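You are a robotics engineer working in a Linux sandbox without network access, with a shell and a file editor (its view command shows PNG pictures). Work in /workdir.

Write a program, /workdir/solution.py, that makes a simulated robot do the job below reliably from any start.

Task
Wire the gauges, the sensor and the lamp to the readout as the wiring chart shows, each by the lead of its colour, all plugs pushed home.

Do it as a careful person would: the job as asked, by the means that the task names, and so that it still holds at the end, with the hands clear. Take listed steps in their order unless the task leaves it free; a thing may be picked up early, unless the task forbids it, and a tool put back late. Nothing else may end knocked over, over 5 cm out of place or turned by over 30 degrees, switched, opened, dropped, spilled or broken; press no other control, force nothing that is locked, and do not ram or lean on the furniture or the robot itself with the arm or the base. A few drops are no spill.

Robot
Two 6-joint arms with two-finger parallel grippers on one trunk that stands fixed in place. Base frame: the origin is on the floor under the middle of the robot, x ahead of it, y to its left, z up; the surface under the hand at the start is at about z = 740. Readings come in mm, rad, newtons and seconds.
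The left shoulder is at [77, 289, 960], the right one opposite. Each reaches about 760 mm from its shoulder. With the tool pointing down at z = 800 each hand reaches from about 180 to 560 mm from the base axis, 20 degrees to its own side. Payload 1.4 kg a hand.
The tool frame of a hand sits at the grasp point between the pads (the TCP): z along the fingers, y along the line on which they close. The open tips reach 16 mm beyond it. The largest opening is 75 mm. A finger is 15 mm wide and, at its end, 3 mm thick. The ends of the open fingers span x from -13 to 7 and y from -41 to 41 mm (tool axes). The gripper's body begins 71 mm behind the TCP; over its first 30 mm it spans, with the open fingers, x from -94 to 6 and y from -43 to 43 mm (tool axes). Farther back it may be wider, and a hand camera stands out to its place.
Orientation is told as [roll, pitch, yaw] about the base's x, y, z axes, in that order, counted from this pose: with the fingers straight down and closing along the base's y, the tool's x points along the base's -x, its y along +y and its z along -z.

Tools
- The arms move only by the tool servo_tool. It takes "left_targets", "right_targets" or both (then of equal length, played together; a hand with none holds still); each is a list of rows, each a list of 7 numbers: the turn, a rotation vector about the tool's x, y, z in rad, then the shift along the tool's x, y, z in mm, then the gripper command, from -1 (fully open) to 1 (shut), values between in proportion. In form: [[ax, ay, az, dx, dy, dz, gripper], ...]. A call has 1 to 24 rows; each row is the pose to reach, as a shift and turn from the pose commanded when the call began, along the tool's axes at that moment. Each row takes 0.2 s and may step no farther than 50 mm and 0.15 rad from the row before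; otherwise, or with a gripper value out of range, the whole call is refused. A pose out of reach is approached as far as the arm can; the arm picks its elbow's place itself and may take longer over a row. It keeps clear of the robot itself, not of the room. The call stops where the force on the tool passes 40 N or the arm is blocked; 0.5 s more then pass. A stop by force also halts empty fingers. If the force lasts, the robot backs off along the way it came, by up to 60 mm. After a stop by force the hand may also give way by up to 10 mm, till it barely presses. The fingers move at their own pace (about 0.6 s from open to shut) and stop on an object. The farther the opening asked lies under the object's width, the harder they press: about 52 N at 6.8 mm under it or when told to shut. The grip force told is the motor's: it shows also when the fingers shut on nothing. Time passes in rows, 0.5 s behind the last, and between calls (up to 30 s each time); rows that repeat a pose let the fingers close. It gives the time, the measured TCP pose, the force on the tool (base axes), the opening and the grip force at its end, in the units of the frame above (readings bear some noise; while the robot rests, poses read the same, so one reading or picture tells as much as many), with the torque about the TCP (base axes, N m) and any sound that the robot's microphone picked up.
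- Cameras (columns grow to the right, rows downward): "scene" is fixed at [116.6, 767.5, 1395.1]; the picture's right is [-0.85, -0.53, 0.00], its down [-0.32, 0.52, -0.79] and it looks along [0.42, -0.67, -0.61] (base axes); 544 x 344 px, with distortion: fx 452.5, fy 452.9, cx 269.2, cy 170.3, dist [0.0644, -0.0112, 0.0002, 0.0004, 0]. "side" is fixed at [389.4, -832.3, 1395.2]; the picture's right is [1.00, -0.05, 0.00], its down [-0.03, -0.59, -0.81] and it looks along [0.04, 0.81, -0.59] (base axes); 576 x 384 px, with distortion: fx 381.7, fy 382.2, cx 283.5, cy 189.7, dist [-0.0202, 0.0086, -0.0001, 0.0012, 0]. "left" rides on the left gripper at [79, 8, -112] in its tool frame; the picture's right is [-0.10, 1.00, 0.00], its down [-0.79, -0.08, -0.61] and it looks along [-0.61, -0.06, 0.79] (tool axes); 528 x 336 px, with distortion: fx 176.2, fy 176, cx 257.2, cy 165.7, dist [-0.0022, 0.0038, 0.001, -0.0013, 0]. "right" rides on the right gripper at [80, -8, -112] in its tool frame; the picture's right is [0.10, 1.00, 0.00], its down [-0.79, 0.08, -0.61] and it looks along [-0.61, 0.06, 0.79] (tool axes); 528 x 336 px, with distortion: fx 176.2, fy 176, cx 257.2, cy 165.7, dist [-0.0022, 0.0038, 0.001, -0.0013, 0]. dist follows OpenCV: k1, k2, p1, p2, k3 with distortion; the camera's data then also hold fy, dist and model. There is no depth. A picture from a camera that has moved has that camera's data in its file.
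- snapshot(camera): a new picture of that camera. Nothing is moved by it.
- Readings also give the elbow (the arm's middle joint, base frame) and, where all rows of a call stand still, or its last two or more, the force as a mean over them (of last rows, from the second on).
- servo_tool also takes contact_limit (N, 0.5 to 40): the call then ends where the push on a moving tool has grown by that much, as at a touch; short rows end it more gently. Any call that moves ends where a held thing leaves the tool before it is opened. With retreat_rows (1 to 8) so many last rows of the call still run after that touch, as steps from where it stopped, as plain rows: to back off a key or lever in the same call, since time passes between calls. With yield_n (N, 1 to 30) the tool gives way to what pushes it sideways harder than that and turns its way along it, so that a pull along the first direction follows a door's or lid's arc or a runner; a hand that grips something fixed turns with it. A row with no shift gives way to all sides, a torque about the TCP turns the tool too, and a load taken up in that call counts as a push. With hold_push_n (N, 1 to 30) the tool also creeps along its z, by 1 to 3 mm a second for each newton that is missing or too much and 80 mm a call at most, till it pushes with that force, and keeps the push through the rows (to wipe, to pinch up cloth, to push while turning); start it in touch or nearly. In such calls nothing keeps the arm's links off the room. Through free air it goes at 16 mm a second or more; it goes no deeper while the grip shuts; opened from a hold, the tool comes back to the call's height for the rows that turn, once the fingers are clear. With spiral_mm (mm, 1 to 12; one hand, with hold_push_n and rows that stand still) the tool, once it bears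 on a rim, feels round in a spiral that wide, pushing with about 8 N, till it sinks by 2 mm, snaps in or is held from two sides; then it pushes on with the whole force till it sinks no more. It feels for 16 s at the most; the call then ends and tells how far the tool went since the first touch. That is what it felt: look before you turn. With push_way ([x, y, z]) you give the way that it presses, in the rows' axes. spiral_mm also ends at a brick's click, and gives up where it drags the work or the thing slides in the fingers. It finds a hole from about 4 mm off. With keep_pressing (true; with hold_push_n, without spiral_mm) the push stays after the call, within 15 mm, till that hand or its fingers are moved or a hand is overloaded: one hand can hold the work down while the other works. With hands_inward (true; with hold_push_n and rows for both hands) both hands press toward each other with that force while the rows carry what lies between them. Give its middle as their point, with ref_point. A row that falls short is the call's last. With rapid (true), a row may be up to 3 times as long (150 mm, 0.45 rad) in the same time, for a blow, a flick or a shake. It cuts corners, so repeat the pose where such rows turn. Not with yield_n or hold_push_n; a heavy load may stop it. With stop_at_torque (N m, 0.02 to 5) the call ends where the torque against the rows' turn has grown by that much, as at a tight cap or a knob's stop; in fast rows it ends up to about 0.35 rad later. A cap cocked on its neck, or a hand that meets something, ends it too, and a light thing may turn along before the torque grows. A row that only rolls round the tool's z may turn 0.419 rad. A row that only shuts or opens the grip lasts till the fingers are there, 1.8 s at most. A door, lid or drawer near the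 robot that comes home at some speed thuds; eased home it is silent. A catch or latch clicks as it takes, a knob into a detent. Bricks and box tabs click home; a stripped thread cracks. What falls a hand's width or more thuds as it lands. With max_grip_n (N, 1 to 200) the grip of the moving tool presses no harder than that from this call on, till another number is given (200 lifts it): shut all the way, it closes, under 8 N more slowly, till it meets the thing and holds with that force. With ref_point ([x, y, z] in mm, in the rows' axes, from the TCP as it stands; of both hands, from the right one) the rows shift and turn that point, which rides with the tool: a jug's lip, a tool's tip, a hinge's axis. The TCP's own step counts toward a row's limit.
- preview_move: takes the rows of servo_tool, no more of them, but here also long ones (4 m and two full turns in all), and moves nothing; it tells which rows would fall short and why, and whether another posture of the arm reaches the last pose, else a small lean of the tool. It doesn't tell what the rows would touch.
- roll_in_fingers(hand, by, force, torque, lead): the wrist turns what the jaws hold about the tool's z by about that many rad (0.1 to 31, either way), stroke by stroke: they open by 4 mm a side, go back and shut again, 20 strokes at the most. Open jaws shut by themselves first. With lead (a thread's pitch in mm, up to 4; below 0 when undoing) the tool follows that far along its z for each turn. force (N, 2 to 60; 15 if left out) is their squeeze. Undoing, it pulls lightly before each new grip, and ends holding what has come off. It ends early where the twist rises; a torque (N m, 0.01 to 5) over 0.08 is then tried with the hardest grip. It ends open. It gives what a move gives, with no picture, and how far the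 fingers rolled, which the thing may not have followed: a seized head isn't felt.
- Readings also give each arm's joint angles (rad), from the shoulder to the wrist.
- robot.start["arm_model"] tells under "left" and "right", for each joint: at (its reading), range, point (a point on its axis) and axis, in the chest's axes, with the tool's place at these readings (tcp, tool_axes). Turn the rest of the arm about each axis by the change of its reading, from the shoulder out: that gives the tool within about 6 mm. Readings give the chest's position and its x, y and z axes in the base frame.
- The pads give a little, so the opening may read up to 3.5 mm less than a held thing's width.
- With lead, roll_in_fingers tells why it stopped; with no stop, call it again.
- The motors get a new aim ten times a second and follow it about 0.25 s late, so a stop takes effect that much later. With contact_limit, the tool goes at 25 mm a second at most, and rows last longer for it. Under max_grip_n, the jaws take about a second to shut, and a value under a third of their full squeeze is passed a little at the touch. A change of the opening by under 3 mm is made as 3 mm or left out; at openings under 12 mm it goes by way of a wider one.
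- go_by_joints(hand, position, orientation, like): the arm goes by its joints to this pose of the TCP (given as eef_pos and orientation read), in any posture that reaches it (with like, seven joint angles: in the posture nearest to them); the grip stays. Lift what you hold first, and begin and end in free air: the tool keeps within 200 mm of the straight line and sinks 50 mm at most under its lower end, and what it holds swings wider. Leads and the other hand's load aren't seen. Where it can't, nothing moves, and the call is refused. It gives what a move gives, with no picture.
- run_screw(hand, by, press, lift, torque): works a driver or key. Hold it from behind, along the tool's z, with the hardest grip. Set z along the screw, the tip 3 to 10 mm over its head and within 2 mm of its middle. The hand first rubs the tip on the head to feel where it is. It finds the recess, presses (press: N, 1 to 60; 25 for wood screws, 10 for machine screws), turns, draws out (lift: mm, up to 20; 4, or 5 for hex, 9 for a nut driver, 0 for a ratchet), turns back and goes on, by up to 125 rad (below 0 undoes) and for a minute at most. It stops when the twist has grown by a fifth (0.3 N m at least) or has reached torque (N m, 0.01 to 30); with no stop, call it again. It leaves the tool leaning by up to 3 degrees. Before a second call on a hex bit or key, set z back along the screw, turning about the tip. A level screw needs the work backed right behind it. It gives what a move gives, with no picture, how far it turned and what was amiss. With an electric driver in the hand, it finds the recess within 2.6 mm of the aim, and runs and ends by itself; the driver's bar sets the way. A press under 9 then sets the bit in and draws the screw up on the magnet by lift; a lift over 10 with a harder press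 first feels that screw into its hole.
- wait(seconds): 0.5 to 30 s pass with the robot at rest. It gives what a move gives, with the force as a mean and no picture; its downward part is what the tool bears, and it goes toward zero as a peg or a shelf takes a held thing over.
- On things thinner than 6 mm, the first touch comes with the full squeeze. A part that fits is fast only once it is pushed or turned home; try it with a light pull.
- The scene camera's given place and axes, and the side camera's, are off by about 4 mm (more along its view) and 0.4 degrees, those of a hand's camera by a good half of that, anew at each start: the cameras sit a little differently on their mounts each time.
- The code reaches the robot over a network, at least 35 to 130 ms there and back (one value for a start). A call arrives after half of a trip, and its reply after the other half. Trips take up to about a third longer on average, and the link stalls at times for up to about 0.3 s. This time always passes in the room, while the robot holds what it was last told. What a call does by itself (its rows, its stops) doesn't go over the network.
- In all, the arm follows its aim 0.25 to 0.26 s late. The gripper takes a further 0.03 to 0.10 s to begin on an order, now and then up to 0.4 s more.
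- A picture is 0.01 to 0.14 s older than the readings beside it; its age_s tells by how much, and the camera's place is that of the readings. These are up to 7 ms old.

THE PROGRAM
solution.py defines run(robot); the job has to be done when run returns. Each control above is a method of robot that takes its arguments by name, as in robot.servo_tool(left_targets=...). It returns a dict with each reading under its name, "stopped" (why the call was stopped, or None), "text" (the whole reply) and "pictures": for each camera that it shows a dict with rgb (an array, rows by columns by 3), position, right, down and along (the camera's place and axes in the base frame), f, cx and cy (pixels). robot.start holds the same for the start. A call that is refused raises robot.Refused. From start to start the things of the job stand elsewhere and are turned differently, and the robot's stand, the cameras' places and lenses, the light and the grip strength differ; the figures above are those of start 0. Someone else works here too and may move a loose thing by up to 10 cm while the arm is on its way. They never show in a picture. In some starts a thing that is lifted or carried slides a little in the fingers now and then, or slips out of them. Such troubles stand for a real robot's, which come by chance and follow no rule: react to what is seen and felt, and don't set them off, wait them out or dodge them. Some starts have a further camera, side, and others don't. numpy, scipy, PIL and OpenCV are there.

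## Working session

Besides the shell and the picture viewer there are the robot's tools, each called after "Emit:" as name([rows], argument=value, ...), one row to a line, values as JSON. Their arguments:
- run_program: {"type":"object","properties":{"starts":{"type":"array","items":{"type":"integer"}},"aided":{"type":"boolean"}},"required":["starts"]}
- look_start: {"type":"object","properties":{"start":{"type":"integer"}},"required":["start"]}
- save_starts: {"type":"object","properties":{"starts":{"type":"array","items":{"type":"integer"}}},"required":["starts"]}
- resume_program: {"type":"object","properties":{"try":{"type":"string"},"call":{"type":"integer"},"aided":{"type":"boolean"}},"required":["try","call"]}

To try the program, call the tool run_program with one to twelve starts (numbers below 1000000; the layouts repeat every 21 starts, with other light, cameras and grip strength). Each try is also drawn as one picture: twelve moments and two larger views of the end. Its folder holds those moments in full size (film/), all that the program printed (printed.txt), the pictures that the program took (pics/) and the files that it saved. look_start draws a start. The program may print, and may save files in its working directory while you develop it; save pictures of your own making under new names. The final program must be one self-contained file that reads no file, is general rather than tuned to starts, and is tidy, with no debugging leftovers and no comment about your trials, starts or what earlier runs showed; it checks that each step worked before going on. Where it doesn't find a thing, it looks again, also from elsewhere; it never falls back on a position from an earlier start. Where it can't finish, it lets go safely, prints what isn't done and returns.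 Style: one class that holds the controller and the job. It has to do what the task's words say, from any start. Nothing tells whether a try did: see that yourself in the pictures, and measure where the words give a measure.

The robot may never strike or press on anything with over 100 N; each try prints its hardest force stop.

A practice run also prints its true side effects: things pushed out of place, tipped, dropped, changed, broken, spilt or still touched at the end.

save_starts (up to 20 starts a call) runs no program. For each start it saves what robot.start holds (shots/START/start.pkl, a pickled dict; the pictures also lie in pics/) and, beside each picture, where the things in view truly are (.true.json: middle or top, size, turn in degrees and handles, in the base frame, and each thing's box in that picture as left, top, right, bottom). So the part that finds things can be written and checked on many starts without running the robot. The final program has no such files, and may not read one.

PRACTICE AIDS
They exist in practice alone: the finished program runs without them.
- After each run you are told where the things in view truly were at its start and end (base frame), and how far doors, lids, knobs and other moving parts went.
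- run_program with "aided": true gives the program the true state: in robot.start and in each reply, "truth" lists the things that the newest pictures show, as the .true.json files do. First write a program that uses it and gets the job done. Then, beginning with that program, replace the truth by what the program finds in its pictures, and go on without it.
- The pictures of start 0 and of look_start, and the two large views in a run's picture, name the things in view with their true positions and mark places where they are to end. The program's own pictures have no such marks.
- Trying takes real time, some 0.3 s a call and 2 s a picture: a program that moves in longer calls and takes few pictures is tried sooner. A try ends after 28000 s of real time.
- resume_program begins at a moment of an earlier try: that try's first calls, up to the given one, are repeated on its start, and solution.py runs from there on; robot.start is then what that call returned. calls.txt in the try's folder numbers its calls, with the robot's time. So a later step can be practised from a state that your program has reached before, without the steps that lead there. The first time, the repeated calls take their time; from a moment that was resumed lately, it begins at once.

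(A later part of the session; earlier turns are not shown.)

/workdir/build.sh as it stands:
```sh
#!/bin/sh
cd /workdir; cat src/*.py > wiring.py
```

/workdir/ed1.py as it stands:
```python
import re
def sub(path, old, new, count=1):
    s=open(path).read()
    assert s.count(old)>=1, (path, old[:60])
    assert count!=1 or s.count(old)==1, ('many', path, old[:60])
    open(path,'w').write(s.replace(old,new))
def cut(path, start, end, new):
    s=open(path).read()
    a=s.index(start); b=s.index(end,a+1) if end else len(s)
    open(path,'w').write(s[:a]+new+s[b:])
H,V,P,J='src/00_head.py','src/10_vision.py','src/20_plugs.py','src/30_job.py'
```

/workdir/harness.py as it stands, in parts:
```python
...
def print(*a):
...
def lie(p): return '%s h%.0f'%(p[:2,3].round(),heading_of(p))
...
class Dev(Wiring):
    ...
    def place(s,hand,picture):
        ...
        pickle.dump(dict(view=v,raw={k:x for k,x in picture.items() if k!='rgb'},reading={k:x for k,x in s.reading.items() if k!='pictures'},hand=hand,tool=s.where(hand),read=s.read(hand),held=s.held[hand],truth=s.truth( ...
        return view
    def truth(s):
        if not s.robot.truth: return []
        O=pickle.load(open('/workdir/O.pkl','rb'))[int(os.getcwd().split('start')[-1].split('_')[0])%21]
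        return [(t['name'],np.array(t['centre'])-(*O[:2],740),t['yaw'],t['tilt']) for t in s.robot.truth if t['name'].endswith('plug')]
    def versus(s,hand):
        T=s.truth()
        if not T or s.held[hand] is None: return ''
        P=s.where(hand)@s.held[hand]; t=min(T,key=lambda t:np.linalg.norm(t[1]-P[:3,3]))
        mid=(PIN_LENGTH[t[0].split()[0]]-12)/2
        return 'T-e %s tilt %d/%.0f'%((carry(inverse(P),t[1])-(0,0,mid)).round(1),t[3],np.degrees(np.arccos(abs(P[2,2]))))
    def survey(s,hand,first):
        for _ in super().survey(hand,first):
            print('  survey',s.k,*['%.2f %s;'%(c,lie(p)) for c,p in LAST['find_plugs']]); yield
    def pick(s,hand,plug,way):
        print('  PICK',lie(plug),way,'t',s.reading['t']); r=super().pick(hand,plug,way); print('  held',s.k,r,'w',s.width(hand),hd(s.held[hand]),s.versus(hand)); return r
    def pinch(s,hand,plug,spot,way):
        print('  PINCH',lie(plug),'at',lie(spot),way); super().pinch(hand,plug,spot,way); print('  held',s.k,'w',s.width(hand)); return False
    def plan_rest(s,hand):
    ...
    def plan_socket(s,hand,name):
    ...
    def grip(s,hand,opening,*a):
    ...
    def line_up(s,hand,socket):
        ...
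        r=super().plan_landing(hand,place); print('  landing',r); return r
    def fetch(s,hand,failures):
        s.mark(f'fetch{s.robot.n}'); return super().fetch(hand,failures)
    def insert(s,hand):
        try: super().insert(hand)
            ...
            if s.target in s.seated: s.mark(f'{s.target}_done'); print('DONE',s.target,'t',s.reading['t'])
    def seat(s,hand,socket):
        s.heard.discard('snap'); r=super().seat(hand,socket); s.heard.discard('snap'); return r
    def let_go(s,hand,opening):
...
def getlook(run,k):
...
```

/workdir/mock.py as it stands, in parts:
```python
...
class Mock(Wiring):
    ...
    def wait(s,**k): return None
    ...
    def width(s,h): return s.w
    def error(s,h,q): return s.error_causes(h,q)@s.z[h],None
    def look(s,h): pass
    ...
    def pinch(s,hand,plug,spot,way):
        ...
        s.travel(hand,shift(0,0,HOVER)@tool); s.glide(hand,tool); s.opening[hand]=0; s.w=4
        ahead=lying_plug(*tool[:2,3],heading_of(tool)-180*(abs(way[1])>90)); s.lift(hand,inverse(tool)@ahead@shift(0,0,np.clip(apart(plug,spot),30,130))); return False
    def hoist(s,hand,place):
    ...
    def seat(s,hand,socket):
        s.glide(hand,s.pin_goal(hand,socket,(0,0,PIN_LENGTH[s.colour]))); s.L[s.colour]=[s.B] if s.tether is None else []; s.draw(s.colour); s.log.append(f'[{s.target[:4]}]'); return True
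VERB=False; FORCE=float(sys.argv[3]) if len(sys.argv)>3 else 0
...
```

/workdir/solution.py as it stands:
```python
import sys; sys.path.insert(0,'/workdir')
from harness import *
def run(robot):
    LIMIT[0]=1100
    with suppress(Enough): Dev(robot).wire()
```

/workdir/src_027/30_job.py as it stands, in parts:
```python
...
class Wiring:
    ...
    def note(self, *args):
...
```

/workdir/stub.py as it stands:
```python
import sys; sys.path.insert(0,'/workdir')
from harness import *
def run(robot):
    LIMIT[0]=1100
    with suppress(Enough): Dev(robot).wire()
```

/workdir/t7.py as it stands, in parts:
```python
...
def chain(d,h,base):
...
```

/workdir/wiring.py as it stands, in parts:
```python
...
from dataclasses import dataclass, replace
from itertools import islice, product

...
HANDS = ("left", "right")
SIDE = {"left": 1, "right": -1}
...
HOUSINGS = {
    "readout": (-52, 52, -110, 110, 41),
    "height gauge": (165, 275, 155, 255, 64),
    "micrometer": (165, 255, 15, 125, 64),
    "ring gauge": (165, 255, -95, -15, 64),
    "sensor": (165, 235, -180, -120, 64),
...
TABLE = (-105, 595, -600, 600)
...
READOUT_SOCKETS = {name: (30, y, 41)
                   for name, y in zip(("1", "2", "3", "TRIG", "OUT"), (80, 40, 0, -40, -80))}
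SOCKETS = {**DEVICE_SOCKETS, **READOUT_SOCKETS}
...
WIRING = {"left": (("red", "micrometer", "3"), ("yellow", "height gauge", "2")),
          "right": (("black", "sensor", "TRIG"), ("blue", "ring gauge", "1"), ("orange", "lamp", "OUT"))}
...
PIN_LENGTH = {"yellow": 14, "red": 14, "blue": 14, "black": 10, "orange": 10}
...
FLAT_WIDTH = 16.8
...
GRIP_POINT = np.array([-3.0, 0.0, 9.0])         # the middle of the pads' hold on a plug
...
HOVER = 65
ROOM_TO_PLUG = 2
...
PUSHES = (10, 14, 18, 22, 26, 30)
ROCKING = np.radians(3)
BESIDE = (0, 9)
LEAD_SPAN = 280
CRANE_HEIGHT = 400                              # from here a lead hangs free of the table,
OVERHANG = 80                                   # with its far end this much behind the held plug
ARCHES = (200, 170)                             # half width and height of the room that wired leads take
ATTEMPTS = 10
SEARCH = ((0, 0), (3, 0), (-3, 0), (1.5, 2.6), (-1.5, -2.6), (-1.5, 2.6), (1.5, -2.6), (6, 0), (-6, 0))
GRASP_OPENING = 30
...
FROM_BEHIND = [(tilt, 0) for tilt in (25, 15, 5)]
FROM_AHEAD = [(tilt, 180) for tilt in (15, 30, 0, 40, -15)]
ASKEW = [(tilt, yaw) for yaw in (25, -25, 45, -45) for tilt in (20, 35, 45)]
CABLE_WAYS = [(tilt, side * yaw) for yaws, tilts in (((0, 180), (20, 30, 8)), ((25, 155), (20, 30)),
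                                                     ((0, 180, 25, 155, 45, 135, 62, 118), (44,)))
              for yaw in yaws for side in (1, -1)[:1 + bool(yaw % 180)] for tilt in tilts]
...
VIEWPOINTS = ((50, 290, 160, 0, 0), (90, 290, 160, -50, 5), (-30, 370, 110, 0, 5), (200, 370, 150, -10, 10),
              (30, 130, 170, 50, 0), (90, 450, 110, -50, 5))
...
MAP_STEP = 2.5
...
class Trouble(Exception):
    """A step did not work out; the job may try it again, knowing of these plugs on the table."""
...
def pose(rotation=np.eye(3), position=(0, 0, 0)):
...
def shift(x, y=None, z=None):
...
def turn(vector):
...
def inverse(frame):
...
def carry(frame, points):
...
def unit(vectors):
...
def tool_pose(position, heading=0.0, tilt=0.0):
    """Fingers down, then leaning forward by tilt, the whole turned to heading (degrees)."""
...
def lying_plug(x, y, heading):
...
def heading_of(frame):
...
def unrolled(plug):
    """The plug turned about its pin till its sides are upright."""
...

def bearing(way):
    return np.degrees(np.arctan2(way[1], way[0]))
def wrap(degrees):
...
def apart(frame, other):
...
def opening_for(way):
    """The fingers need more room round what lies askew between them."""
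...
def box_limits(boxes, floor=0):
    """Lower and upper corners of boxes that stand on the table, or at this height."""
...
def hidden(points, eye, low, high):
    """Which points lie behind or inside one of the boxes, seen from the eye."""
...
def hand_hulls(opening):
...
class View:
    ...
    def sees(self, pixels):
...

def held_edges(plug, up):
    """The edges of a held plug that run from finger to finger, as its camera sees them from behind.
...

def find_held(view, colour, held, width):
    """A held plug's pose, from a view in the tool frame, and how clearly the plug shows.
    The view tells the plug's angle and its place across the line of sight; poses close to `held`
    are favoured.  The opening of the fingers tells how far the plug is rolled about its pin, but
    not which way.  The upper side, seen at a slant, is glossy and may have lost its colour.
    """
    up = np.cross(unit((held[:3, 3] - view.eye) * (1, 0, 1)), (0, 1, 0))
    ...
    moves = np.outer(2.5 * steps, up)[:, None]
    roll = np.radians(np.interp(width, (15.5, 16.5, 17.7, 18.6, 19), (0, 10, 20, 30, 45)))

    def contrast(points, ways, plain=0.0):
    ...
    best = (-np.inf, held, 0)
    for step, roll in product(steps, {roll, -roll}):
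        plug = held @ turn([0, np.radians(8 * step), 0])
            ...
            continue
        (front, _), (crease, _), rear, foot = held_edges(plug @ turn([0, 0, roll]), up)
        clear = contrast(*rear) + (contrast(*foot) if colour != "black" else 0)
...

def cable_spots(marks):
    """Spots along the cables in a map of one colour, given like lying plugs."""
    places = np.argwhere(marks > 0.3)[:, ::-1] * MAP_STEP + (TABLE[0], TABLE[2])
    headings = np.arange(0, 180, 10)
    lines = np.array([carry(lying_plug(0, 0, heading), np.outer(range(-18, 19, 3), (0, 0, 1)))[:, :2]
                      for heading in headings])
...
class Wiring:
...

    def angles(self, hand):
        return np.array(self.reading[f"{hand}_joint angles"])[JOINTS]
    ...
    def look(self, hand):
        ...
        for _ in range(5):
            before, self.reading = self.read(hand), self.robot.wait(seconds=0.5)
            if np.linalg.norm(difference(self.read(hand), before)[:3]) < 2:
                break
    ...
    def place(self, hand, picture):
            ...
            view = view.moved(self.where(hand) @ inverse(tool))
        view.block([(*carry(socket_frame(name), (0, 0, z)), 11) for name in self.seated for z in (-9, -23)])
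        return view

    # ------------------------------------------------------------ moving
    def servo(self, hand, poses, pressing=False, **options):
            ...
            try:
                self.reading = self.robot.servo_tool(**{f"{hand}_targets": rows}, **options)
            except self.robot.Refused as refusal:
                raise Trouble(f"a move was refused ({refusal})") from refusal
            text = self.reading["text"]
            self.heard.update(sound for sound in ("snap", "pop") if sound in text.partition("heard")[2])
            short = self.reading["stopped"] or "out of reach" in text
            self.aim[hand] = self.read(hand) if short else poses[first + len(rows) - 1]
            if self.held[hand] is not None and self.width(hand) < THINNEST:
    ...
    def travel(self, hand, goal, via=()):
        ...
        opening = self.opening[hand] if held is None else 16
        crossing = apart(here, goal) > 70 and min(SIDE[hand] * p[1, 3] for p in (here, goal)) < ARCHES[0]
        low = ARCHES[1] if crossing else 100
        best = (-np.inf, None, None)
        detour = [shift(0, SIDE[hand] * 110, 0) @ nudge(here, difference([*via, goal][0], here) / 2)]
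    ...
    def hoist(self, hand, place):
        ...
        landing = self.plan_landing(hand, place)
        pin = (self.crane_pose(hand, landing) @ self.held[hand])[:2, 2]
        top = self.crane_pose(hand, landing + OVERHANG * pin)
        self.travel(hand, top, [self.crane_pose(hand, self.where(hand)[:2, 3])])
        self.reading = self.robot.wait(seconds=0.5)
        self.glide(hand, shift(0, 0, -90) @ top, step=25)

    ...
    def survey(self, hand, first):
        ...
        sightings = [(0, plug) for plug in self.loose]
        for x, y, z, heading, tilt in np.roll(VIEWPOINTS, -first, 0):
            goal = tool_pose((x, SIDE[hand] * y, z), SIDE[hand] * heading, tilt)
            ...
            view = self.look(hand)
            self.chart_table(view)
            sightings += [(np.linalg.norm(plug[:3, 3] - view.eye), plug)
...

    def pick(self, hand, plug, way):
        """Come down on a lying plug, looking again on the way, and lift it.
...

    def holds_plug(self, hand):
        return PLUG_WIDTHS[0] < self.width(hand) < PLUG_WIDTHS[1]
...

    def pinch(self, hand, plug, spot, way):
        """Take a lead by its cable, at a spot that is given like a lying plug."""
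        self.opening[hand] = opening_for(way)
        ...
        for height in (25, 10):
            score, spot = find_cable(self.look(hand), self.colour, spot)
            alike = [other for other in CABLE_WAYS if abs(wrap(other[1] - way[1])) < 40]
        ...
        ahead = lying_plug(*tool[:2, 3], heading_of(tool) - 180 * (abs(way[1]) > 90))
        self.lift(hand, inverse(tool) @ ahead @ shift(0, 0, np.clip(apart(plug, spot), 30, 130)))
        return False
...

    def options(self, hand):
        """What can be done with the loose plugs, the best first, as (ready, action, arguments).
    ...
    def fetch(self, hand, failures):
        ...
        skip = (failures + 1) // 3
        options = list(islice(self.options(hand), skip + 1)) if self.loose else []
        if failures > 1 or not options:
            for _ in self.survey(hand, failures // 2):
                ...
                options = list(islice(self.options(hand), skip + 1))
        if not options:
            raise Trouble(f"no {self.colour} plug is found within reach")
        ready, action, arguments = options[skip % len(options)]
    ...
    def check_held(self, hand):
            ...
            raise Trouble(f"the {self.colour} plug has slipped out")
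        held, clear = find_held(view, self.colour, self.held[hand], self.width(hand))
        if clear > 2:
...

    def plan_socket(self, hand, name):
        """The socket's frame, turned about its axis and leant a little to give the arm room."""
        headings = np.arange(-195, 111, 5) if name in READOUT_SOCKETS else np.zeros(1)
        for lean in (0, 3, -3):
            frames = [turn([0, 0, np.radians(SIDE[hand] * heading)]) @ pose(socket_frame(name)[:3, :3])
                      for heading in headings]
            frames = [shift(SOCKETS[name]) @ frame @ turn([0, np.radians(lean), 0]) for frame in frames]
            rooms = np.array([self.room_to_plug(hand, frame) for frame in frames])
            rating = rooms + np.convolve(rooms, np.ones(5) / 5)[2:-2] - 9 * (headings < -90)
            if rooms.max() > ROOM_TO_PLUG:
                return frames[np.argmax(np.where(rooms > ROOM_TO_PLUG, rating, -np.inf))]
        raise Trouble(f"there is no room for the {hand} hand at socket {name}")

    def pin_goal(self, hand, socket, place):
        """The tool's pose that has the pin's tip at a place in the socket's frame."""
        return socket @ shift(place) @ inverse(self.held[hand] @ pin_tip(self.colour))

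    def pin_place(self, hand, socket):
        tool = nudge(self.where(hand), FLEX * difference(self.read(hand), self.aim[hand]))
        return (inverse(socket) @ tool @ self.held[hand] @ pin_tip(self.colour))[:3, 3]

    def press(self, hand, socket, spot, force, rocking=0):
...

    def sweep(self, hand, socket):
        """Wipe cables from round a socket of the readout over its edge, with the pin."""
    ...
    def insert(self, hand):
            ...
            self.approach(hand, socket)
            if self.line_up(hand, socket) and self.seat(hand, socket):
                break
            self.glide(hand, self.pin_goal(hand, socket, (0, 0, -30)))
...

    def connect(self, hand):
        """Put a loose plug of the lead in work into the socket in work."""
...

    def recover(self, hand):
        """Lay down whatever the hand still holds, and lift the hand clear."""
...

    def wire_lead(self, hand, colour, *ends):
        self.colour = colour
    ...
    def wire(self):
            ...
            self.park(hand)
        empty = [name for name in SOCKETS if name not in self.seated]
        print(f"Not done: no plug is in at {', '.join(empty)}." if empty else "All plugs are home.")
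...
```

```bash
cd /workdir && cp -r src src_035 && cat > t65.py <<'E'
from harness import *
COL={e:c for h in WIRING for c,*ends in WIRING[h] for e in ends}
def share(view,name,colour):
    points=carry(socket_frame(name),list(product((-4,0,4),(-4,0,4),(-8,-14,-20))))
    pixels=view.project(points)
    if not view.sees(pixels).all() or hidden(points,view.eye,*box_limits(HOUSINGS.values())).any(): return None
    return float(sample(likeness(view.rgb,colour).astype(np.float32),pixels).mean())
res={}
for run in ('035_start10','035_start9','031_start9','031_start1','033_start7','033_start19'):
    ks=[int(m) for m in re.findall(r'survey (\d+)',open(f'runs/{run}/log.txt').read())]
    for k in ks:
        d=getlook(run,k); v=d['view']; v.blocked[:]=0
        for c in hand_hulls(d['width']): v.cover(carry(d['tool'],c))
        vp=int(np.argmin([np.linalg.norm(d['tool'][:3,3]-(x,SIDE[d['hand']]*y,z)) for x,y,z,_,_ in VIEWPOINTS]))
        for name,c in COL.items():
            s=share(v,name,c)
            if s is None: continue
            T=[t for t in d['truth'] if t[0].startswith(c)]
            there=any(np.linalg.norm(t[1]-carry(socket_frame(name),(0,0,-16)))<12 for t in T)
            if name in d['seated'] and not there and len(T)<2: there=None
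            res.setdefault((name,there),[]).append((round(s,2),d['hand'][0]+str(vp),run[1:3]+run[9:],k))
for key in sorted(res,key=str):
    r=sorted(res[key]); print(key,len(r),'low' if key[1] else 'high',(r[:4] if key[1] else r[::-1][:3]), 'median',r[len(r)//2][0])
E
python t65.py | cut -c1-220
```

```text
('1', False) 42 high [(0.0, 'r4', '311', 172), (0.0, 'r4', '311', 94), (0.0, 'r4', '311', 92)] median 0.0
('1', True) 15 low [(0.85, 'r4', '319', 251), (0.86, 'r4', '319', 179), (0.86, 'r4', '319', 195), (0.86, 'r4', '319', 230)] median 0.87
('2', False) 38 high [(0.0, 'r1', '337', 18), (0.0, 'r1', '3319', 19), (0.0, 'r0', '337', 13)] median 0.0
('2', True) 84 low [(0.25, 'r1', '311', 226), (0.26, 'r0', '311', 181), (0.26, 'r1', '311', 169), (0.26, 'r1', '311', 208)] median 0.43
('3', False) 17 high [(0.0, 'r1', '337', 18), (0.0, 'r1', '3319', 19), (0.0, 'r0', '337', 13)] median 0.0
('3', True) 120 low [(0.58, 'r1', '319', 204), (0.59, 'r1', '319', 221), (0.6, 'r0', '319', 215), (0.6, 'r1', '319', 187)] median 1.0
('OUT', False) 103 high [(0.0, 'r4', '319', 251), (0.0, 'r4', '319', 245), (0.0, 'r4', '319', 239)] median 0.0
('TRIG', False) 82 high [(0.29, 'l0', '319', 17), (0.28, 'r1', '319', 141), (0.28, 'l1', '319', 54)] median 0.0
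('TRIG', True) 32 low [(0.34, 'r0', '359', 106), (0.39, 'r0', '359', 113), (0.48, 'r0', '319', 155), (0.52, 'r1', '319', 161)] median 0.95
('height gauge', False) 59 high [(0.55, 'r1', '311', 82), (0.0, 'r4', '311', 172), (0.0, 'r4', '311', 94)] median 0.0
('height gauge', True) 54 low [(0.8, 'r0', '311', 80), (1.0, 'r0', '319', 69), (1.0, 'r0', '319', 73), (1.0, 'r0', '319', 95)] median 1.0
('lamp', False) 87 high [(0.0, 'r5', '319', 246), (0.0, 'r5', '319', 240), (0.0, 'r5', '319', 213)] median 0.0
('micrometer', False) 12 high [(0.0, 'r1', '337', 18), (0.0, 'r1', '3319', 19), (0.0, 'r0', '337', 13)] median 0.0
('micrometer', True) 139 low [(1.0, 'l0', '311', 48), (1.0, 'l0', '311', 52), (1.0, 'l0', '311', 56), (1.0, 'l0', '311', 65)] median 1.0
('ring gauge', False) 88 high [(0.0, 'r4', '311', 94), (0.0, 'r4', '311', 92), (0.0, 'r4', '311', 90)] median 0.0
('ring gauge', True) 82 low [(1.0, 'r0', '311', 107), (1.0, 'r0', '311', 113), (1.0, 'r0', '311', 143), (1.0, 'r0', '311', 167)] median 1.0
('sensor', False) 106 high [(0.48, 'l0', '3510', 3), (0.47, 'l0', '3510', 31), (0.47, 'l0', '3510', 17)] median 0.0
('sensor', True) 64 low [(0.91, 'r3', '319', 247), (0.92, 'r3', '319', 241), (0.94, 'r3', '319', 186), (0.94, 'r3', '319', 197)] median 1.0
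```

```bash
cd /workdir && cat > e36.py <<'E'
from ed1 import *
# ---- head
sub(H,'''ARCHES = (200, 170)                             # half width and height of the room that wired leads take
ATTEMPTS = 10
''','''ARCHES = (80, 170)                              # how far aside and how high a wired lead may stand
ATTEMPTS = 24                                   # for one lead
''')
sub(H,'''ROCKING = np.radians(3)
''','''ROCKING = np.radians(3)
REGRIP_ROLL = np.radians(22)
''')
sub(H,'''def bearing(way):''','''def roll_of(plug):
    """How far (degrees, 45 at the most) a plug is turned about its pin from lying flat."""
    return (bearing((inverse(unrolled(plug)) @ plug)[:2, 0]) + 45) % 90 - 45


def bearing(way):''')
# ---- plugs
sub(P,'''def held_edges(plug, up):''','''def seated_share(view, name, colour):
    """How much of a plug the view shows in a socket, from 0 to 1, or None if that place is hidden."""
    points = carry(socket_frame(name), list(product((-4, 0, 4), (-4, 0, 4), (-8, -14, -20))))
    pixels = view.project(points)
    if not view.sees(pixels).all() or hidden(points, view.eye, *box_limits(HOUSINGS.values())).any():
        return None
    return sample(likeness(view.rgb, colour).astype(np.float32), pixels).mean()


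def held_edges(plug, up):''')
sub(P,'def find_held(view, colour, held, width):','def find_held(view, colour, held):')
sub(P,'''    are favoured.  The opening of the fingers tells how far the plug is rolled about its pin, but
    not which way.  The upper side, seen at a slant, is glossy and may have lost its colour.
''','''    are favoured.  The upper side, seen at a slant, is glossy and may have lost its colour.
''')
sub(P,'''    roll = np.radians(np.interp(width, (15.5, 16.5, 17.7, 18.6, 19), (0, 10, 20, 30, 45)))
''','')
sub(P,'for step, roll in product(steps, {roll, -roll}):','for step in steps:')
sub(P,'held_edges(plug @ turn([0, 0, roll]), up)','held_edges(plug, up)')
sub(P,'''def cable_spots(marks):''','''def marked_places(marks):
    return np.argwhere(marks > 0.3)[:, ::-1] * MAP_STEP + (TABLE[0], TABLE[2])


def bend_of(plug, marks):
    """How far to a plug's left its lead lies on average, from a map of their colour."""
    offsets = marked_places(marks) - plug[:2, 3]
    offsets = offsets[np.linalg.norm(offsets, axis=1) < 0.8 * LEAD_SPAN]
    return (offsets @ plug[:2, 1]).sum() / max(len(offsets), 1)


def cable_spots(marks):''')
sub(P,'''    places = np.argwhere(marks > 0.3)[:, ::-1] * MAP_STEP + (TABLE[0], TABLE[2])
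    headings = np.arange(0, 180, 10)
''','''    places, headings = marked_places(marks), np.arange(0, 180, 10)
''')
# ---- job
sub(J,'''    def angles(self, hand):''','''    def note(self, reply):
        self.reading = reply
        self.heard.update(sound for sound in ("snap", "pop") if sound in reply["text"].partition("heard")[2])

    def angles(self, hand):''')
sub(J,'''            before, self.reading = self.read(hand), self.robot.wait(seconds=0.5)
''','''            before = self.read(hand)
            self.note(self.robot.wait(seconds=0.5))
''')
sub(J,'''        view.block([(*carry(socket_frame(name), (0, 0, z)), 11) for name in self.seated for z in (-9, -23)])
        return view
''','''        return view

    def look_at_table(self, hand):
        """A view that leaves out the plugs that are in."""
        view = self.look(hand)
        view.block([(*carry(socket_frame(name), (0, 0, z)), 11) for name in self.seated for z in (-9, -23)])
        return view

    def tour(self, hand, viewpoints):
        """Go to each of these viewpoints that has room, and pause there."""
        for x, y, z, heading, tilt in viewpoints:
            goal = tool_pose((x, SIDE[hand] * y, z), SIDE[hand] * heading, tilt)
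            if self.room(hand, [goal], GRASP_OPENING) > 5:
                self.opening[hand] = GRASP_OPENING
                self.travel(hand, goal)
                yield
''')
sub(J,'''                self.reading = self.robot.servo_tool(**{f"{hand}_targets": rows}, **options)
''','''                self.note(self.robot.servo_tool(**{f"{hand}_targets": rows}, **options))
''')
sub(J,'''            text = self.reading["text"]
            self.heard.update(sound for sound in ("snap", "pop") if sound in text.partition("heard")[2])
            short = self.reading["stopped"] or "out of reach" in text
''','''            short = self.reading["stopped"] or "out of reach" in self.reading["text"]
''')
sub(J,'''        crossing = apart(here, goal) > 70 and min(SIDE[hand] * p[1, 3] for p in (here, goal)) < ARCHES[0]
        low = ARCHES[1] if crossing else 100
''','''        y0, y1 = sorted((here[1, 3], goal[1, 3]))
        crossing = any(y0 - ARCHES[0] < SOCKETS[name][1] < y1 + ARCHES[0]
                       for name, colour in self.seated.items() if held is None or colour != self.colour)
        low = ARCHES[1] if crossing and apart(here, goal) > 70 else 100
''')
sub(J,"        self.reading = self.robot.wait(seconds=0.5)\n","        self.note(self.robot.wait(seconds=0.5))\n")
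cut(J,'''        for x, y, z, heading, tilt in np.roll(VIEWPOINTS, -first, 0):''','''            self.chart_table(view)''','''        for _ in self.tour(hand, np.roll(VIEWPOINTS, -first, 0)):
            view = self.look_at_table(hand)
''')
cut(J,'''    def pick(self, hand, plug, way):''','''    def holds_plug(''','''    def close_in(self, hand, plug, way):
        """Come down on a lying plug, looking again on the way; gives its pose and the tool's."""
        self.travel(hand, shift(0, 0, HOVER) @ self.grasp_pose(plug, *way))
        view = self.look_at_table(hand)
        found = [other for _, other in find_plugs(view, self.colour, plug[:2, 3], 30)
                 if other[:3, 2] @ plug[:3, 2] > 0.8]
        if not found:
            raise Trouble(f"the {self.colour} plug is not where it was",
                          [other for score, other in find_plugs(view, self.colour, plug[:2, 3], 130)
                           if score > 0.75])
        guesses = plug_guesses(view, min(found, key=lambda other: apart(plug, other)),
                               self.error(hand, self.angles(hand))[1][2, 2])
        for height in (30, 17, 0, None):
            for k, (plug, doubt, score) in enumerate(guesses):
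                plug, doubt, share = fit_plug(view, self.colour, plug, doubt + spread(0.6, 1))
                guesses[k] = (plug, doubt, score + share)
            plug = max(guesses, key=lambda guess: guess[2])[0]
            if height is None:
                return plug, tool
            tool = self.grasp_pose(unrolled(plug), *way)
            if self.room(hand, [tool], self.opening[hand]) < -0.9:
                raise Trouble(f"there is no room round the {self.colour} plug", [unrolled(plug)])
            self.glide(hand, shift(0, 0, height) @ tool, step=10)
            view = self.look(hand)

    def pick(self, hand, plug, way):
        """Lift a lying plug; tells whether it is held deep and flat.

        A plug that stands on edge is taken again with the hand rolled about it, and a cable that
        lies close by is let out by gripping higher.
        """
        self.opening[hand] = opening = opening_for(way)
        plug, tool = self.close_in(hand, plug, way)
        plug, roll = unrolled(plug), np.copysign(REGRIP_ROLL, roll_of(plug))
        rolled = [shift(0, 0, 1.5) @ plug @ turn([0, 0, angle]) @ inverse(plug) @ tool
                  for angle in (roll, -roll)]
        regrips = [goal for goal in rolled if self.room(hand, [goal], opening) > 0]
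        regrips.append(shift(0, 0, 4.5) @ tool)
        while True:
            held = inverse(self.where(hand)) @ plug
            self.grip(hand, 0)
            if self.width(hand) < FLAT_WIDTH or not regrips:
                break
            self.grip(hand, opening)
            self.glide(hand, regrips.pop(0))
        if not self.holds_plug(hand):
            raise Trouble(f"the fingers missed the {self.colour} plug")
        self.lift(hand, held)
        return bool(regrips)

''')
sub(J,'''    def pinch(self, hand, plug, spot, way):
        """Take a lead by its cable, at a spot that is given like a lying plug."""''','''    def pinch(self, hand, spot, length, way):
        """Take a lead by its cable, this far from a plug, at a spot that is given like a lying plug."""''')
sub(J,"find_cable(self.look(hand), self.colour, spot)","find_cable(self.look_at_table(hand), self.colour, spot)")
sub(J,"shift(0, 0, np.clip(apart(plug, spot), 30, 130)))","shift(0, 0, min(length, 130)))")
cut(J,'''    def options(self, hand):''','''    def fetch(''','''    def picks(self, hand):
        """The ways to pick up a loose plug, the best first, as (ready, action, arguments).

        A lead keeps its bend, so it is best taken first by the plug from which it bends outward.
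        Its second plug has to point outward, or the cable would loop.
        """
        gaps, side, choices = self.gaps(0), SIDE[hand], []
        for plug in self.loose:
            inward = self.tether is None and side * bend_of(plug, self.maps[self.colour]) < 0
            cost = 10 * inward + max(0, 25 - at_places(gaps, plug[:3, 3]))
            choices += [(cost + extra, plug, ways) for extra, ways in
                        ((0, self.fit_ways()), (4, FROM_BEHIND), (8, FROM_AHEAD), (25, ASKEW))]
        for _, plug, ways in sorted(choices, key=lambda choice: choice[0]):
            way = self.plan_grasp(hand, plug, ways, 8 if ways is ASKEW else 3)
            if way:
                untwisted = self.tether is None or -25 < side * heading_of(plug) < 110
                yield ways is self.fit_ways() and untwisted, self.pick, (plug, way)

    def pinches(self, hand):
        """The ways to take the lead in work by its cable, the nearest to a loose plug first."""
        gaps, choices = self.gaps(0), []
        plugs = self.loose or [lying_plug(*self.easy_lie(hand, np.zeros(2))[0], 0)]
        for spot in cable_spots(self.maps[self.colour]):
            plug = min(plugs, key=lambda other: apart(other, spot))
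            if spot[:3, 2] @ (plug - spot)[:3, 3] < 0:
                spot = spot @ turn([np.pi, 0, 0])
            length = apart(plug, spot)
            if self.tether is not None and carry(inverse(spot), plug[:3, 3])[2] < 0.85 * length:
                length = max(length, LEAD_SPAN - np.linalg.norm(spot[:3, 3] - self.tether))
            if apart(plug, spot) > 35 and at_places(gaps, spot[:3, 3]) > 12:
                choices.append((length, spot))
        for margin, (length, spot) in product((6, 1), sorted(choices, key=lambda choice: choice[0])[:24]):
            way = self.plan_grasp(hand, spot, CABLE_WAYS, margin)
            if way:
                yield False, self.pinch, (spot, length, way)

    def options(self, hand, count):
        return list(islice(chain(self.picks(hand), self.pinches(hand)), count))

''')
cut(J,'''        options = list(islice(self.options(hand), skip + 1)) if self.loose else []
        if failures''','''        if not options:
            raise Trouble(f"no {''','''        if failures > 1 or not (self.loose and self.options(hand, 1)):
            for _ in self.survey(hand, failures // 2):
                if len(self.loose) > (self.tether is None) and self.options(hand, 1):
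                    break
        options = self.options(hand, skip + 1)
''')
sub(J,"find_held(view, self.colour, self.held[hand], self.width(hand))","find_held(view, self.colour, self.held[hand])")
cut(J,'''    def plan_socket(self, hand, name):''','''    def pin_goal(''','''    def plan_socket(self, hand, name):
        """The socket's frame, turned about its axis and leant a little to give the arm room.

        At the readout the slack hangs in the hand's heading, so that should not point at its other end.
        """
        headings, crosswise = np.zeros(1), 0
        if name in READOUT_SOCKETS:
            headings = SIDE[hand] * np.arange(-195, 111, 5)
            crosswise = np.minimum(np.abs(wrap(headings - bearing(self.tether - SOCKETS[name]))), 50) / 5
        for lean in (0, 3, -3):
            frames = [shift(SOCKETS[name]) @ turn([0, 0, np.radians(heading)])
                      @ pose(socket_frame(name)[:3, :3]) @ turn([0, np.radians(lean), 0])
                      for heading in headings]
            rooms = np.array([self.room_to_plug(hand, frame) for frame in frames])
            rating = (rooms + np.convolve(rooms, np.ones(5) / 10)[2:-2] + crosswise
                      - 15 * (SIDE[hand] * headings < -90))
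            if rooms.max() > ROOM_TO_PLUG:
                return frames[np.argmax(np.where(rooms > ROOM_TO_PLUG, rating, -np.inf))]
        raise Trouble(f"there is no room for the {hand} hand at socket {name}")

''')
sub(J,'''                                  @ self.held[hand])
        return self.room_to_plug''','''                                  @ self.held[hand])
        if abs(self.held[hand][0, 3] - GRIP_POINT[0]) > 6:
            raise Trouble(f"the {self.colour} plug sits badly in the fingers")
        return self.room_to_plug''')
cut(J,'''    def sweep(self, hand, socket):''','''    def insert(''','''    def sweep(self, hand, socket, way):
        """Wipe cables from round a socket of the readout with the pin, forward or backward."""
        down = self.pin_goal(hand, socket, (0, 0, 0))
        line = unit(np.array([2 * way, SIDE[hand]]))
        for start, end in ((-20, 26), (-20, 18), (-14, 18), (-14, 12)):
            stroke = [shift(*s * line, z) @ down for s, z in ((start, 20), (start, 0), (end, 0), (0, 0))]
            if self.room(hand, stroke, 16) > 0:
                self.glide(hand, *stroke, step=6)
                break

    def seat(self, hand, socket, sweeps):
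        """Feel for the socket and push the plug in; tells whether it is home, else it is out again.

        A plug that sticks on the way, or snaps but springs back, has a cable under it.
        """
        for spot in SEARCH:
            if self.probe(hand, socket, spot) > 1.2:
                spot = self.pin_place(hand, socket)[:2]
                self.heard.discard("snap")
                depth = self.push_home(hand, socket, spot)
                snapped = "snap" in self.heard
                if snapped and depth > PIN_LENGTH[self.colour] - self.leeway:
                    return True
                if snapped or depth > 4:
                    self.leeway += 0.3 * snapped
                    self.draw_out(hand, socket, spot)
                    self.back_off(hand, socket, -20)
                    if not sweeps:
                        return False
                    socket = socket @ shift(*spot, 0)
                    self.sweep(hand, socket, sweeps[0])
                    return self.seat(hand, socket, sweeps[1:])
            self.back_off(hand, socket, -6)
        return False

''')
sub(J,'''            if self.line_up(hand, socket) and self.seat(hand, socket):
''','''            if "pop" in self.heard:
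                raise Trouble("a plug has come out")
            if self.line_up(hand, socket) and self.seat(hand, socket, () if self.tether is None else (1, -1)):
''')
cut(J,'''    def connect(self, hand):''','''    def recover(''','''    def inspect(self, hand):
        """Look whether the plugs that were put in are still there, and strike off those that are not."""
        shares = {name: [] for name in self.seated}
        with suppress(Trouble):
            for _ in self.tour(hand, VIEWPOINTS[:2]):
                view = self.look(hand)
                for name, colour in self.seated.items():
                    shares[name].append(seated_share(view, name, colour))
        for name, seen in shares.items():
            if max((share for share in seen if share is not None), default=1) < 0.15:
                print(f"The {self.seated.pop(name)} plug has come out at {name}.")
        self.heard.clear()

''')
cut(J,'''    def wire_lead(''','''        empty = [name for name in SOCKETS''','''    def wire_lead(self, hand, colour, device, socket):
        """Plug a lead in at its instrument and then at the readout."""
        self.colour, self.target = colour, None
        for _ in range(ATTEMPTS):
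            empty = [name for name in (device, socket) if name not in self.seated]
            if not empty:
                return
            if empty[0] != self.target:
                self.target, other = empty[0], socket if empty[0] == device else device
                self.tether = carry(socket_frame(other), (0, 0, -44)) if other in self.seated else None
                failures, self.leeway, self.loose, self.rests = 0, 2.5, [], []
            try:
                if self.fetch(hand, failures):
                    self.insert(hand)
                failures = 0
            except Trouble as trouble:
                print(f"Trying again: {trouble}.")
                failures = 0 if self.held[hand] is not None else failures + 1
                self.loose = trouble.plugs
                self.recover(hand)
            if "pop" in self.heard:
                self.inspect(hand)

    def wire(self):
        for hand in HANDS:
            self.look(hand)
            self.park(hand)
        for hand in HANDS:
            for _ in range(2):
                for lead in WIRING[hand]:
                    self.wire_lead(hand, *lead)
                before = len(self.seated)
                self.inspect(hand)
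                if len(self.seated) == before:
                    break
            self.park(hand)
''')
sub(H,'from itertools import islice, product','import itertools\nfrom itertools import islice, product')
sub(J,'islice(chain(self.picks(hand), self.pinches(hand)), count)','islice(itertools.chain(self.picks(hand), self.pinches(hand)), count)')
sub('harness.py','''    def pinch(s,hand,plug,spot,way):
        print('  PINCH',lie(plug),'at',lie(spot),way); super().pinch(hand,plug,spot,way);''','''    def close_in(s,hand,plug,way):
        r=super().close_in(hand,plug,way); print('  closed roll %.0f pitch %.0f bend %.0f'%(roll_of(r[0]),np.degrees(np.arcsin(-r[0][2,2])),bend_of(plug,s.maps[s.colour]))); return r
    def sweep(s,hand,socket,way):
        print('  SWEEP',way); super().sweep(hand,socket,way)
    def pinch(s,hand,spot,length,way):
        print('  PINCH len %.0f'%length,'at',lie(spot),way); super().pinch(hand,spot,length,way);''')
sub('harness.py','''    def seat(s,hand,socket):
        s.heard.discard('snap'); r=super().seat(hand,socket);''','''    def seat(s,hand,socket,*a):
        s.heard.discard('snap'); r=super().seat(hand,socket,*a);''')
sub('mock.py','''    def pinch(s,hand,plug,spot,way):
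        s.log.append('PINCH%d/%d,d%.0f'%(*way,apart(plug,spot)));''','''    def note(s,r): pass
    def inspect(s,hand):
        for _ in s.tour(hand,VIEWPOINTS[:2]): pass
    def pinch(s,hand,spot,length,way):
        s.log.append('PINCH%d/%d,d%.0f'%(*way,length));''')
sub('mock.py','np.clip(apart(plug,spot),30,130)','min(length,130)')
sub('mock.py','def seat(s,hand,socket):','def seat(s,hand,socket,*a):')
sub('mock.py',"s.log.append(f'[{s.target[:4]}]')","s.log.append(f'[{s.target[:4]}'+(' %.0f]'%heading_of(socket) if s.target in READOUT_SOCKETS else ']'))")
E
python e36.py && sh build.sh && python -c "import wiring" && (python mock.py "range(0,21,2)" "[0]" 0 > m0.txt & python mock.py "range(1,21,2)" "[1]" 0 > m1.txt; wait; cat m0.txt m1.txt | cut -c1-420)
```

```text
0 0 11s 1144 [micr] [3 60] pick15/0 rest(120,295,h18) [heig] [2 85] pick25/0 rest(220,-320,h1) [sens] [TRIG -75] [ring] [1 165] [lamp] [OUT -80] OK
2 0 13s 1291 pick25/0 rest(120,295,h13) [micr] [3 60] [heig] [2 55] [sens] [TRIG -100] pick15/180 rest(95,-370,h48) [ring] [1 150] pick15/180 rest(70,-320,h53) [lamp] [OUT -100] OK
4 0 10s 1053 [micr] [3 60] [heig] [2 70] pick25/0 rest(220,-345,h-27) [sens] [TRIG -90] [ring] [1 155] [lamp] [OUT -100] OK
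6 0 13s 1146 pick35/45 rest(120,295,h12) [micr] [3 60] [heig] [2 80] pick30/180 rest(95,-470,h66) [sens] [TRIG -85] [ring] [1 155] pick35/0 [lamp] [OUT -90] OK
8 0 11s 1143 pick35/25 rest(120,295,h12) [micr] [3 60] pick25/0 rest(120,295,h12) [heig] [2 80] [sens] [TRIG -85] [ring] [1 155] [lamp] [OUT -90] OK
10 0 12s 1188 [micr] [3 60] [heig] [2 70] PINCH30/-155,d44 rest(95,-295,h-84) [sens] [TRIG -90] pick15/180 rest(95,-295,h-84) [ring] [1 155] pick35/0 [lamp] [OUT -100] OK
12 0 12s 1267 pick15/180 rest(45,395,h-47) [micr] [3 85] pick15/180 rest(95,295,h85) [heig] [2 95] pick5/0 rest(195,-320,h7) [sens] [TRIG -70] [ring] [1 170] [lamp] [OUT -80] OK
14 0 10s 1110 pick15/0 rest(145,320,h7) [micr] [3 60] [heig] [2 85] [sens] [TRIG -75] [ring] [1 165] [lamp] [OUT -80] OK
16 0 11s 1158 pick15/180 rest(145,370,h79) [micr] [3 60] [heig] [2 80] pick15/0 rest(20,-320,h-53) [sens] [TRIG -85] [ring] [1 155] [lamp] [OUT -90] OK
18 0 11s 1091 pick35/0 [micr] [3 85] [heig] [2 90] pick45/-45 rest(195,-345,h-28) [sens] [TRIG -75] [ring] [1 170] [lamp] [OUT -80] OK
20 0 13s 1160 pick5/0 rest(120,295,h18) [micr] [3 60] [heig] [2 85] PINCH44/-62,d44 rest(120,-320,h-28) [sens] [TRIG -75] [ring] [1 165] [lamp] [OUT -80] OK
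1 1 17s 1284 [micr] [3 60] [heig] [2 65] PINCH44/-118,d72 rest(145,-370,h66) [sens] [TRIG -100] pick25/0 rest(170,-345,h-19) [ring] pick25/0 rest(20,-295,h-65) [1 150] pick5/0 rest(120,-295,h-30) [lamp] [OUT -100] OK
3 1 16s 1316 pick25/0 rest(170,345,h12) [micr] pick25/0 rest(20,295,h63) [3 60] [heig] [2 75] PINCH44/-155,d53 rest(45,-420,h64) [sens] [TRIG -90] pick15/180 rest(95,-295,h-83) [ring] pick25/0 rest(70,-270,h-50) [1 145] [lamp] [OUT -100] OK
5 1 12s 1182 [micr] [3 60] [heig] [2 75] pick15/0 rest(70,-420,h-25) [sens] [TRIG -90] pick15/180 rest(95,-295,h-83) [ring] pick25/0 rest(95,-295,h-53) [1 145] [lamp] [OUT -100] OK
7 1 12s 1222 [micr] pick25/0 rest(95,270,h36) [3 60] pick35/0 [heig] [2 75] pick25/0 rest(120,-295,h-32) [sens] [TRIG -85] pick5/0 rest(120,-295,h-32) [ring] pick25/0 rest(95,-270,h-44) [1 155] pick35/0 [lamp] [OUT -90] OK
9 1 13s 1208 pick35/0 [micr] pick25/0 rest(120,295,h63) [3 60] pick15/0 rest(120,295,h18) [heig] [2 80] pick45/-25 rest(220,-320,h1) [sens] [TRIG -75] [ring] [1 155] [lamp] [OUT -80] OK
11 1 11s 1155 [micr] [3 60] pick25/0 rest(120,295,h12) [heig] [2 75] pick25/0 rest(195,-320,h-3) [sens] [TRIG -80] [ring] [1 150] [lamp] [OUT -85] OK
13 1 13s 1172 [micr] [3 60] [heig] [2 75] [sens] [TRIG -90] pick15/0 rest(170,-320,h-10) [ring] pick25/0 rest(70,-270,h-51) [1 145] pick25/0 rest(95,-295,h-24) [lamp] [OUT -100] OK
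15 1 15s 1329 pick35/25 rest(120,295,h26) [micr] pick25/0 rest(70,270,h37) [3 60] [heig] [2 80] PINCH44/-135,d45 rest(95,-270,h-89) [sens] pick25/0 rest(95,-320,h-50) [TRIG -85] pick15/180 rest(95,-295,h-77) [ring] pick25/0 rest(70,-270,h-44) [1 155] [lamp] [OUT -90] OK
17 1 14s 1310 pick15/180 rest(120,345,h-57) [micr] [3 85] pick35/0 [heig] [2 95] PINCH44/-45,d37 rest(170,-320,h-22) [sens] pick25/0 rest(145,-370,h-43) [TRIG -70] pick35/0 [ring] pick25/0 rest(145,-345,h-55) [1 170] [lamp] [OUT -80] OK
19 1 11s 1164 [micr] [3 60] [heig] [2 50] pick20/-25 rest(120,-295,h-33) [sens] [TRIG -100] [ring] [1 145] pick15/0 rest(120,-295,h-33) [lamp] [OUT -100] OK
```

```bash
cd /workdir && sed -i 's/LIMIT\[0\]=1100/LIMIT[0]=1200/' stub.py && cp stub.py solution.py && cp -r src src_036
```

```text
(no output)
```

Emit:
run_program(starts=[0,2,12,13], aided=true)

```text
start 0: the program ran to its end; ended at 1207 s after 748 calls; force stops 0; side effects: none; picture: runs/036_start0/film.png
truly, at the start (base frame, mm): yellow lead middle [444.0, 311.0, 743.0]; yellow plug middle [428.0, 198.0, 748.0], turned 58.0 degrees; yellow plug middle [358.0, 237.0, 748.0], turned 76.0 degrees; red lead middle [514.0, 450.0, 743.0]; red plug middle [587.0, 363.0, 748.0], turned 105.0 degrees; red plug middle [512.0, 336.0, 748.0], turned 125.0 degrees; blue lead middle [457.0, -418.0, 744.0]; blue plug middle [495.0, -312.0, 748.0], turned 138.0 degrees; blue plug middle [417.0, -312.0, 748.0], turned -90.0 degrees; black lead middle [597.0, -425.0, 743.0]; black plug middle [624.0, -317.0, 748.0], turned 95.0 degrees; black plug middle [545.0, -327.0, 748.0], turned 89.0 degrees; orange lead middle [420.0, -273.0, 743.0]; orange plug middle [489.0, -186.0, 748.0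], turned 74.0 degrees; orange plug middle [413.0, -162.0, 748.0], turned 79.0 degrees
truly, at the end (base frame, mm): yellow lead middle [398.0, 123.0, 795.0]; yellow plug middle [382.0, 70.0, 795.0], turned 84.0 degrees; yellow plug middle [502.0, 235.0, 774.0], turned -79.0 degrees; red lead middle [412.0, 14.0, 795.0]; red plug middle [382.0, 30.0, 795.0], turned 59.0 degrees; red plug middle [502.0, 100.0, 774.0], turned -107.0 degrees; blue lead middle [403.0, 25.0, 839.0]; blue plug middle [382.0, 110.0, 795.0], turned -15.0 degrees; blue plug middle [502.0, -25.0, 774.0], turned -140.0 degrees; black lead middle [396.0, -26.0, 796.0]; black plug middle [382.0, -10.0, 797.0], turned 105.0 degrees; black plug middle [500.0, -120.0, 774.0], turned 15.0 degrees; orange lead middle [426.0, -89.0, 792.0]; orange plug middle [382.0, -50.0, 797.0], turned 100.0 degrees; orange plug middle [500.0, -205.0, 774.0], turned 126.0 degrees

start 2: the program ran to its end; ended at 1201 s after 741 calls; force stops 1, the hardest at 40 N; side effects: none; picture: runs/036_start2/film.png
truly, at the start (base frame, mm): yellow lead middle [360.0, 190.0, 743.0]; yellow plug middle [402.0, 85.0, 748.0], turned 88.0 degrees; yellow plug middle [322.0, 83.0, 748.0], turned 106.0 degrees; red lead middle [560.0, 359.0, 743.0]; red plug middle [559.0, 246.0, 748.0], turned 64.0 degrees; red plug middle [485.0, 275.0, 748.0], turned 84.0 degrees; blue lead middle [417.0, -540.0, 743.0]; blue plug middle [437.0, -428.0, 748.0], turned 85.0 degrees; blue plug middle [358.0, -442.0, 748.0], turned 105.0 degrees; black lead middle [534.0, -554.0, 743.0]; black plug middle [618.0, -481.0, 748.0], turned 60.0 degrees; black plug middle [548.0, -444.0, 748.0], turned 54.0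 degrees; orange lead middle [453.0, -364.0, 744.0]; orange plug middle [414.0, -268.0, 748.0], turned 175.0 degrees; orange plug middle [350.0, -317.0, 748.0], turned 125.0 degrees
truly, at the end (base frame, mm): yellow lead middle [421.0, -31.0, 782.0]; yellow plug middle [382.0, -80.0, 795.0], turned 65.0 degrees; yellow plug middle [502.0, 85.0, 774.0], turned -37.0 degrees; red lead middle [410.0, -135.0, 795.0]; red plug middle [382.0, -120.0, 795.0], turned 59.0 degrees; red plug middle [502.0, -50.0, 774.0], turned -97.0 degrees; blue lead middle [389.0, -136.0, 832.0]; blue plug middle [382.0, -40.0, 795.0], turned -28.0 degrees; blue plug middle [502.0, -175.0, 774.0], turned -101.0 degrees; black lead middle [396.0, -176.0, 796.0]; black plug middle [382.0, -160.0, 797.0], turned 80.0 degrees; black plug middle [500.0, -269.0, 774.0], turned -17.0 degrees; orange lead middle [386.0, -262.0, 779.0]; orange plug middle [382.0, -200.0, 797.0], turned 80.0 degrees; orange plug middle [500.0, -355.0, 774.0], turned -175.0 degrees

start 12: the program ran to its end; ended at 1202 s after 788 calls; force stops 0; side effects: none; picture: runs/036_start12/film.png
truly, at the start (base frame, mm): yellow lead middle [451.0, 397.0, 743.0]; yellow plug middle [434.0, 284.0, 748.0], turned 57.0 degrees; yellow plug middle [364.0, 323.0, 748.0], turned 75.0 degrees; red lead middle [580.0, 548.0, 743.0]; red plug middle [550.0, 438.0, 748.0], turned 50.0 degrees; red plug middle [485.0, 485.0, 748.0], turned 69.0 degrees; blue lead middle [463.0, -386.0, 743.0]; blue plug middle [501.0, -279.0, 748.0], turned 99.0 degrees; blue plug middle [421.0, -281.0, 748.0], turned 96.0 degrees; black lead middle [632.0, -384.0, 743.0]; black plug middle [641.0, -273.0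, 748.0], turned 105.0 degrees; black plug middle [564.0, -296.0, 748.0], turned 99.0 degrees; orange lead middle [413.0, -259.0, 743.0]; orange plug middle [463.0, -160.0, 748.0], turned 87.0 degrees; orange plug middle [384.0, -152.0, 748.0], turned 87.0 degrees; end mill pack middle [342.0, -830.0, 758.0], turned -86.0 degrees
truly, at the end (base frame, mm): yellow lead middle [427.0, 190.0, 791.0]; yellow plug middle [382.0, 121.0, 795.0], turned -89.0 degrees; yellow plug middle [501.0, 285.0, 774.0], turned 91.0 degrees; red lead middle [411.0, 66.0, 794.0]; red plug middle [382.0, 80.0, 795.0], turned 86.0 degrees; red plug middle [502.0, 150.0, 774.0], turned -103.0 degrees; blue lead middle [399.0, 75.0, 841.0]; blue plug middle [382.0, 160.0, 795.0], turned -10.0 degrees; blue plug middle [502.0, 25.0, 774.0], turned -113.0 degrees; black lead middle [381.0, 14.0, 800.0]; black plug middle [382.0, 40.0, 797.0], turned 110.0 degrees; black plug middle [500.0, -69.0, 774.0], turned -57.0 degrees; orange lead middle [433.0, -40.0, 796.0]; orange plug middle [382.0, 0.0, 797.0], turned 105.0 degrees; orange plug middle [500.0, -155.0, 774.0], turned 170.0 degrees; wiring chart middle [757.0, 5.0, 903.0], turned -85.0 degrees

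start 13: the program ran to its end; ended at 1204 s after 825 calls; force stops 0; side effects: none; picture: runs/036_start13/film.png
truly, at the start (base frame, mm): yellow lead middle [393.0, 276.0, 744.0]; yellow plug middle [429.0, 165.0, 748.0], turned 86.0 degrees; yellow plug middle [350.0, 176.0, 748.0], turned 115.0 degrees; red lead middle [467.0, 376.0, 743.0]; red plug middle [528.0, 280.0, 748.0], turned 91.0 degrees; red plug middle [450.0, 264.0, 748.0], turned 119.0 degrees; blue lead middle [454.0, -475.0, 743.0]; blue plug middle [482.0, -365.0, 748.0], turned 104.0 degrees; blue plug middle [402.0, -374.0, 748.0], turned 102.0 degrees; black lead middle [550.0, -526.0, 743.0]; black plug middle [609.0, -432.0, 748.0], turned 77.0 degrees; black plug middle [531.0, -417.0, 748.0], turned 71.0 degrees; orange lead middle [469.0, -332.0, 743.0]; orange plug middle [470.0, -221.0, 748.0], turned 113.0 degrees; orange plug middle [395.0, -249.0, 748.0], turned 113.0 degrees
truly, at the end (base frame, mm): yellow lead middle [486.0, 16.0, 796.0]; yellow plug middle [432.0, -30.0, 795.0], turned 75.0 degrees; yellow plug middle [552.0, 135.0, 774.0], turned -61.0 degrees; red lead middle [485.0, -41.0, 807.0]; red plug middle [552.0, 0.0, 774.0], turned -129.0 degrees; red plug middle [432.0, -70.0, 795.0], turned -118.0 degrees; blue lead middle [434.0, -84.0, 825.0]; blue plug middle [432.0, 10.0, 795.0], turned -30.0 degrees; blue plug middle [552.0, -125.0, 774.0], turned -104.0 degrees; black lead middle [470.0, -118.0, 787.0]; black plug middle [432.0, -110.0, 797.0], turned 90.0 degrees; black plug middle [549.0, -220.0, 775.0], turned -172.0 degrees; orange lead middle [472.0, -192.0, 782.0]; orange plug middle [432.0, -150.0, 797.0],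 turned 85.0 degrees; orange plug middle [550.0, -305.0, 774.0], turned -160.0 degrees; wiring chart middle [834.0, -147.0, 903.0], turned -103.0 degrees
```

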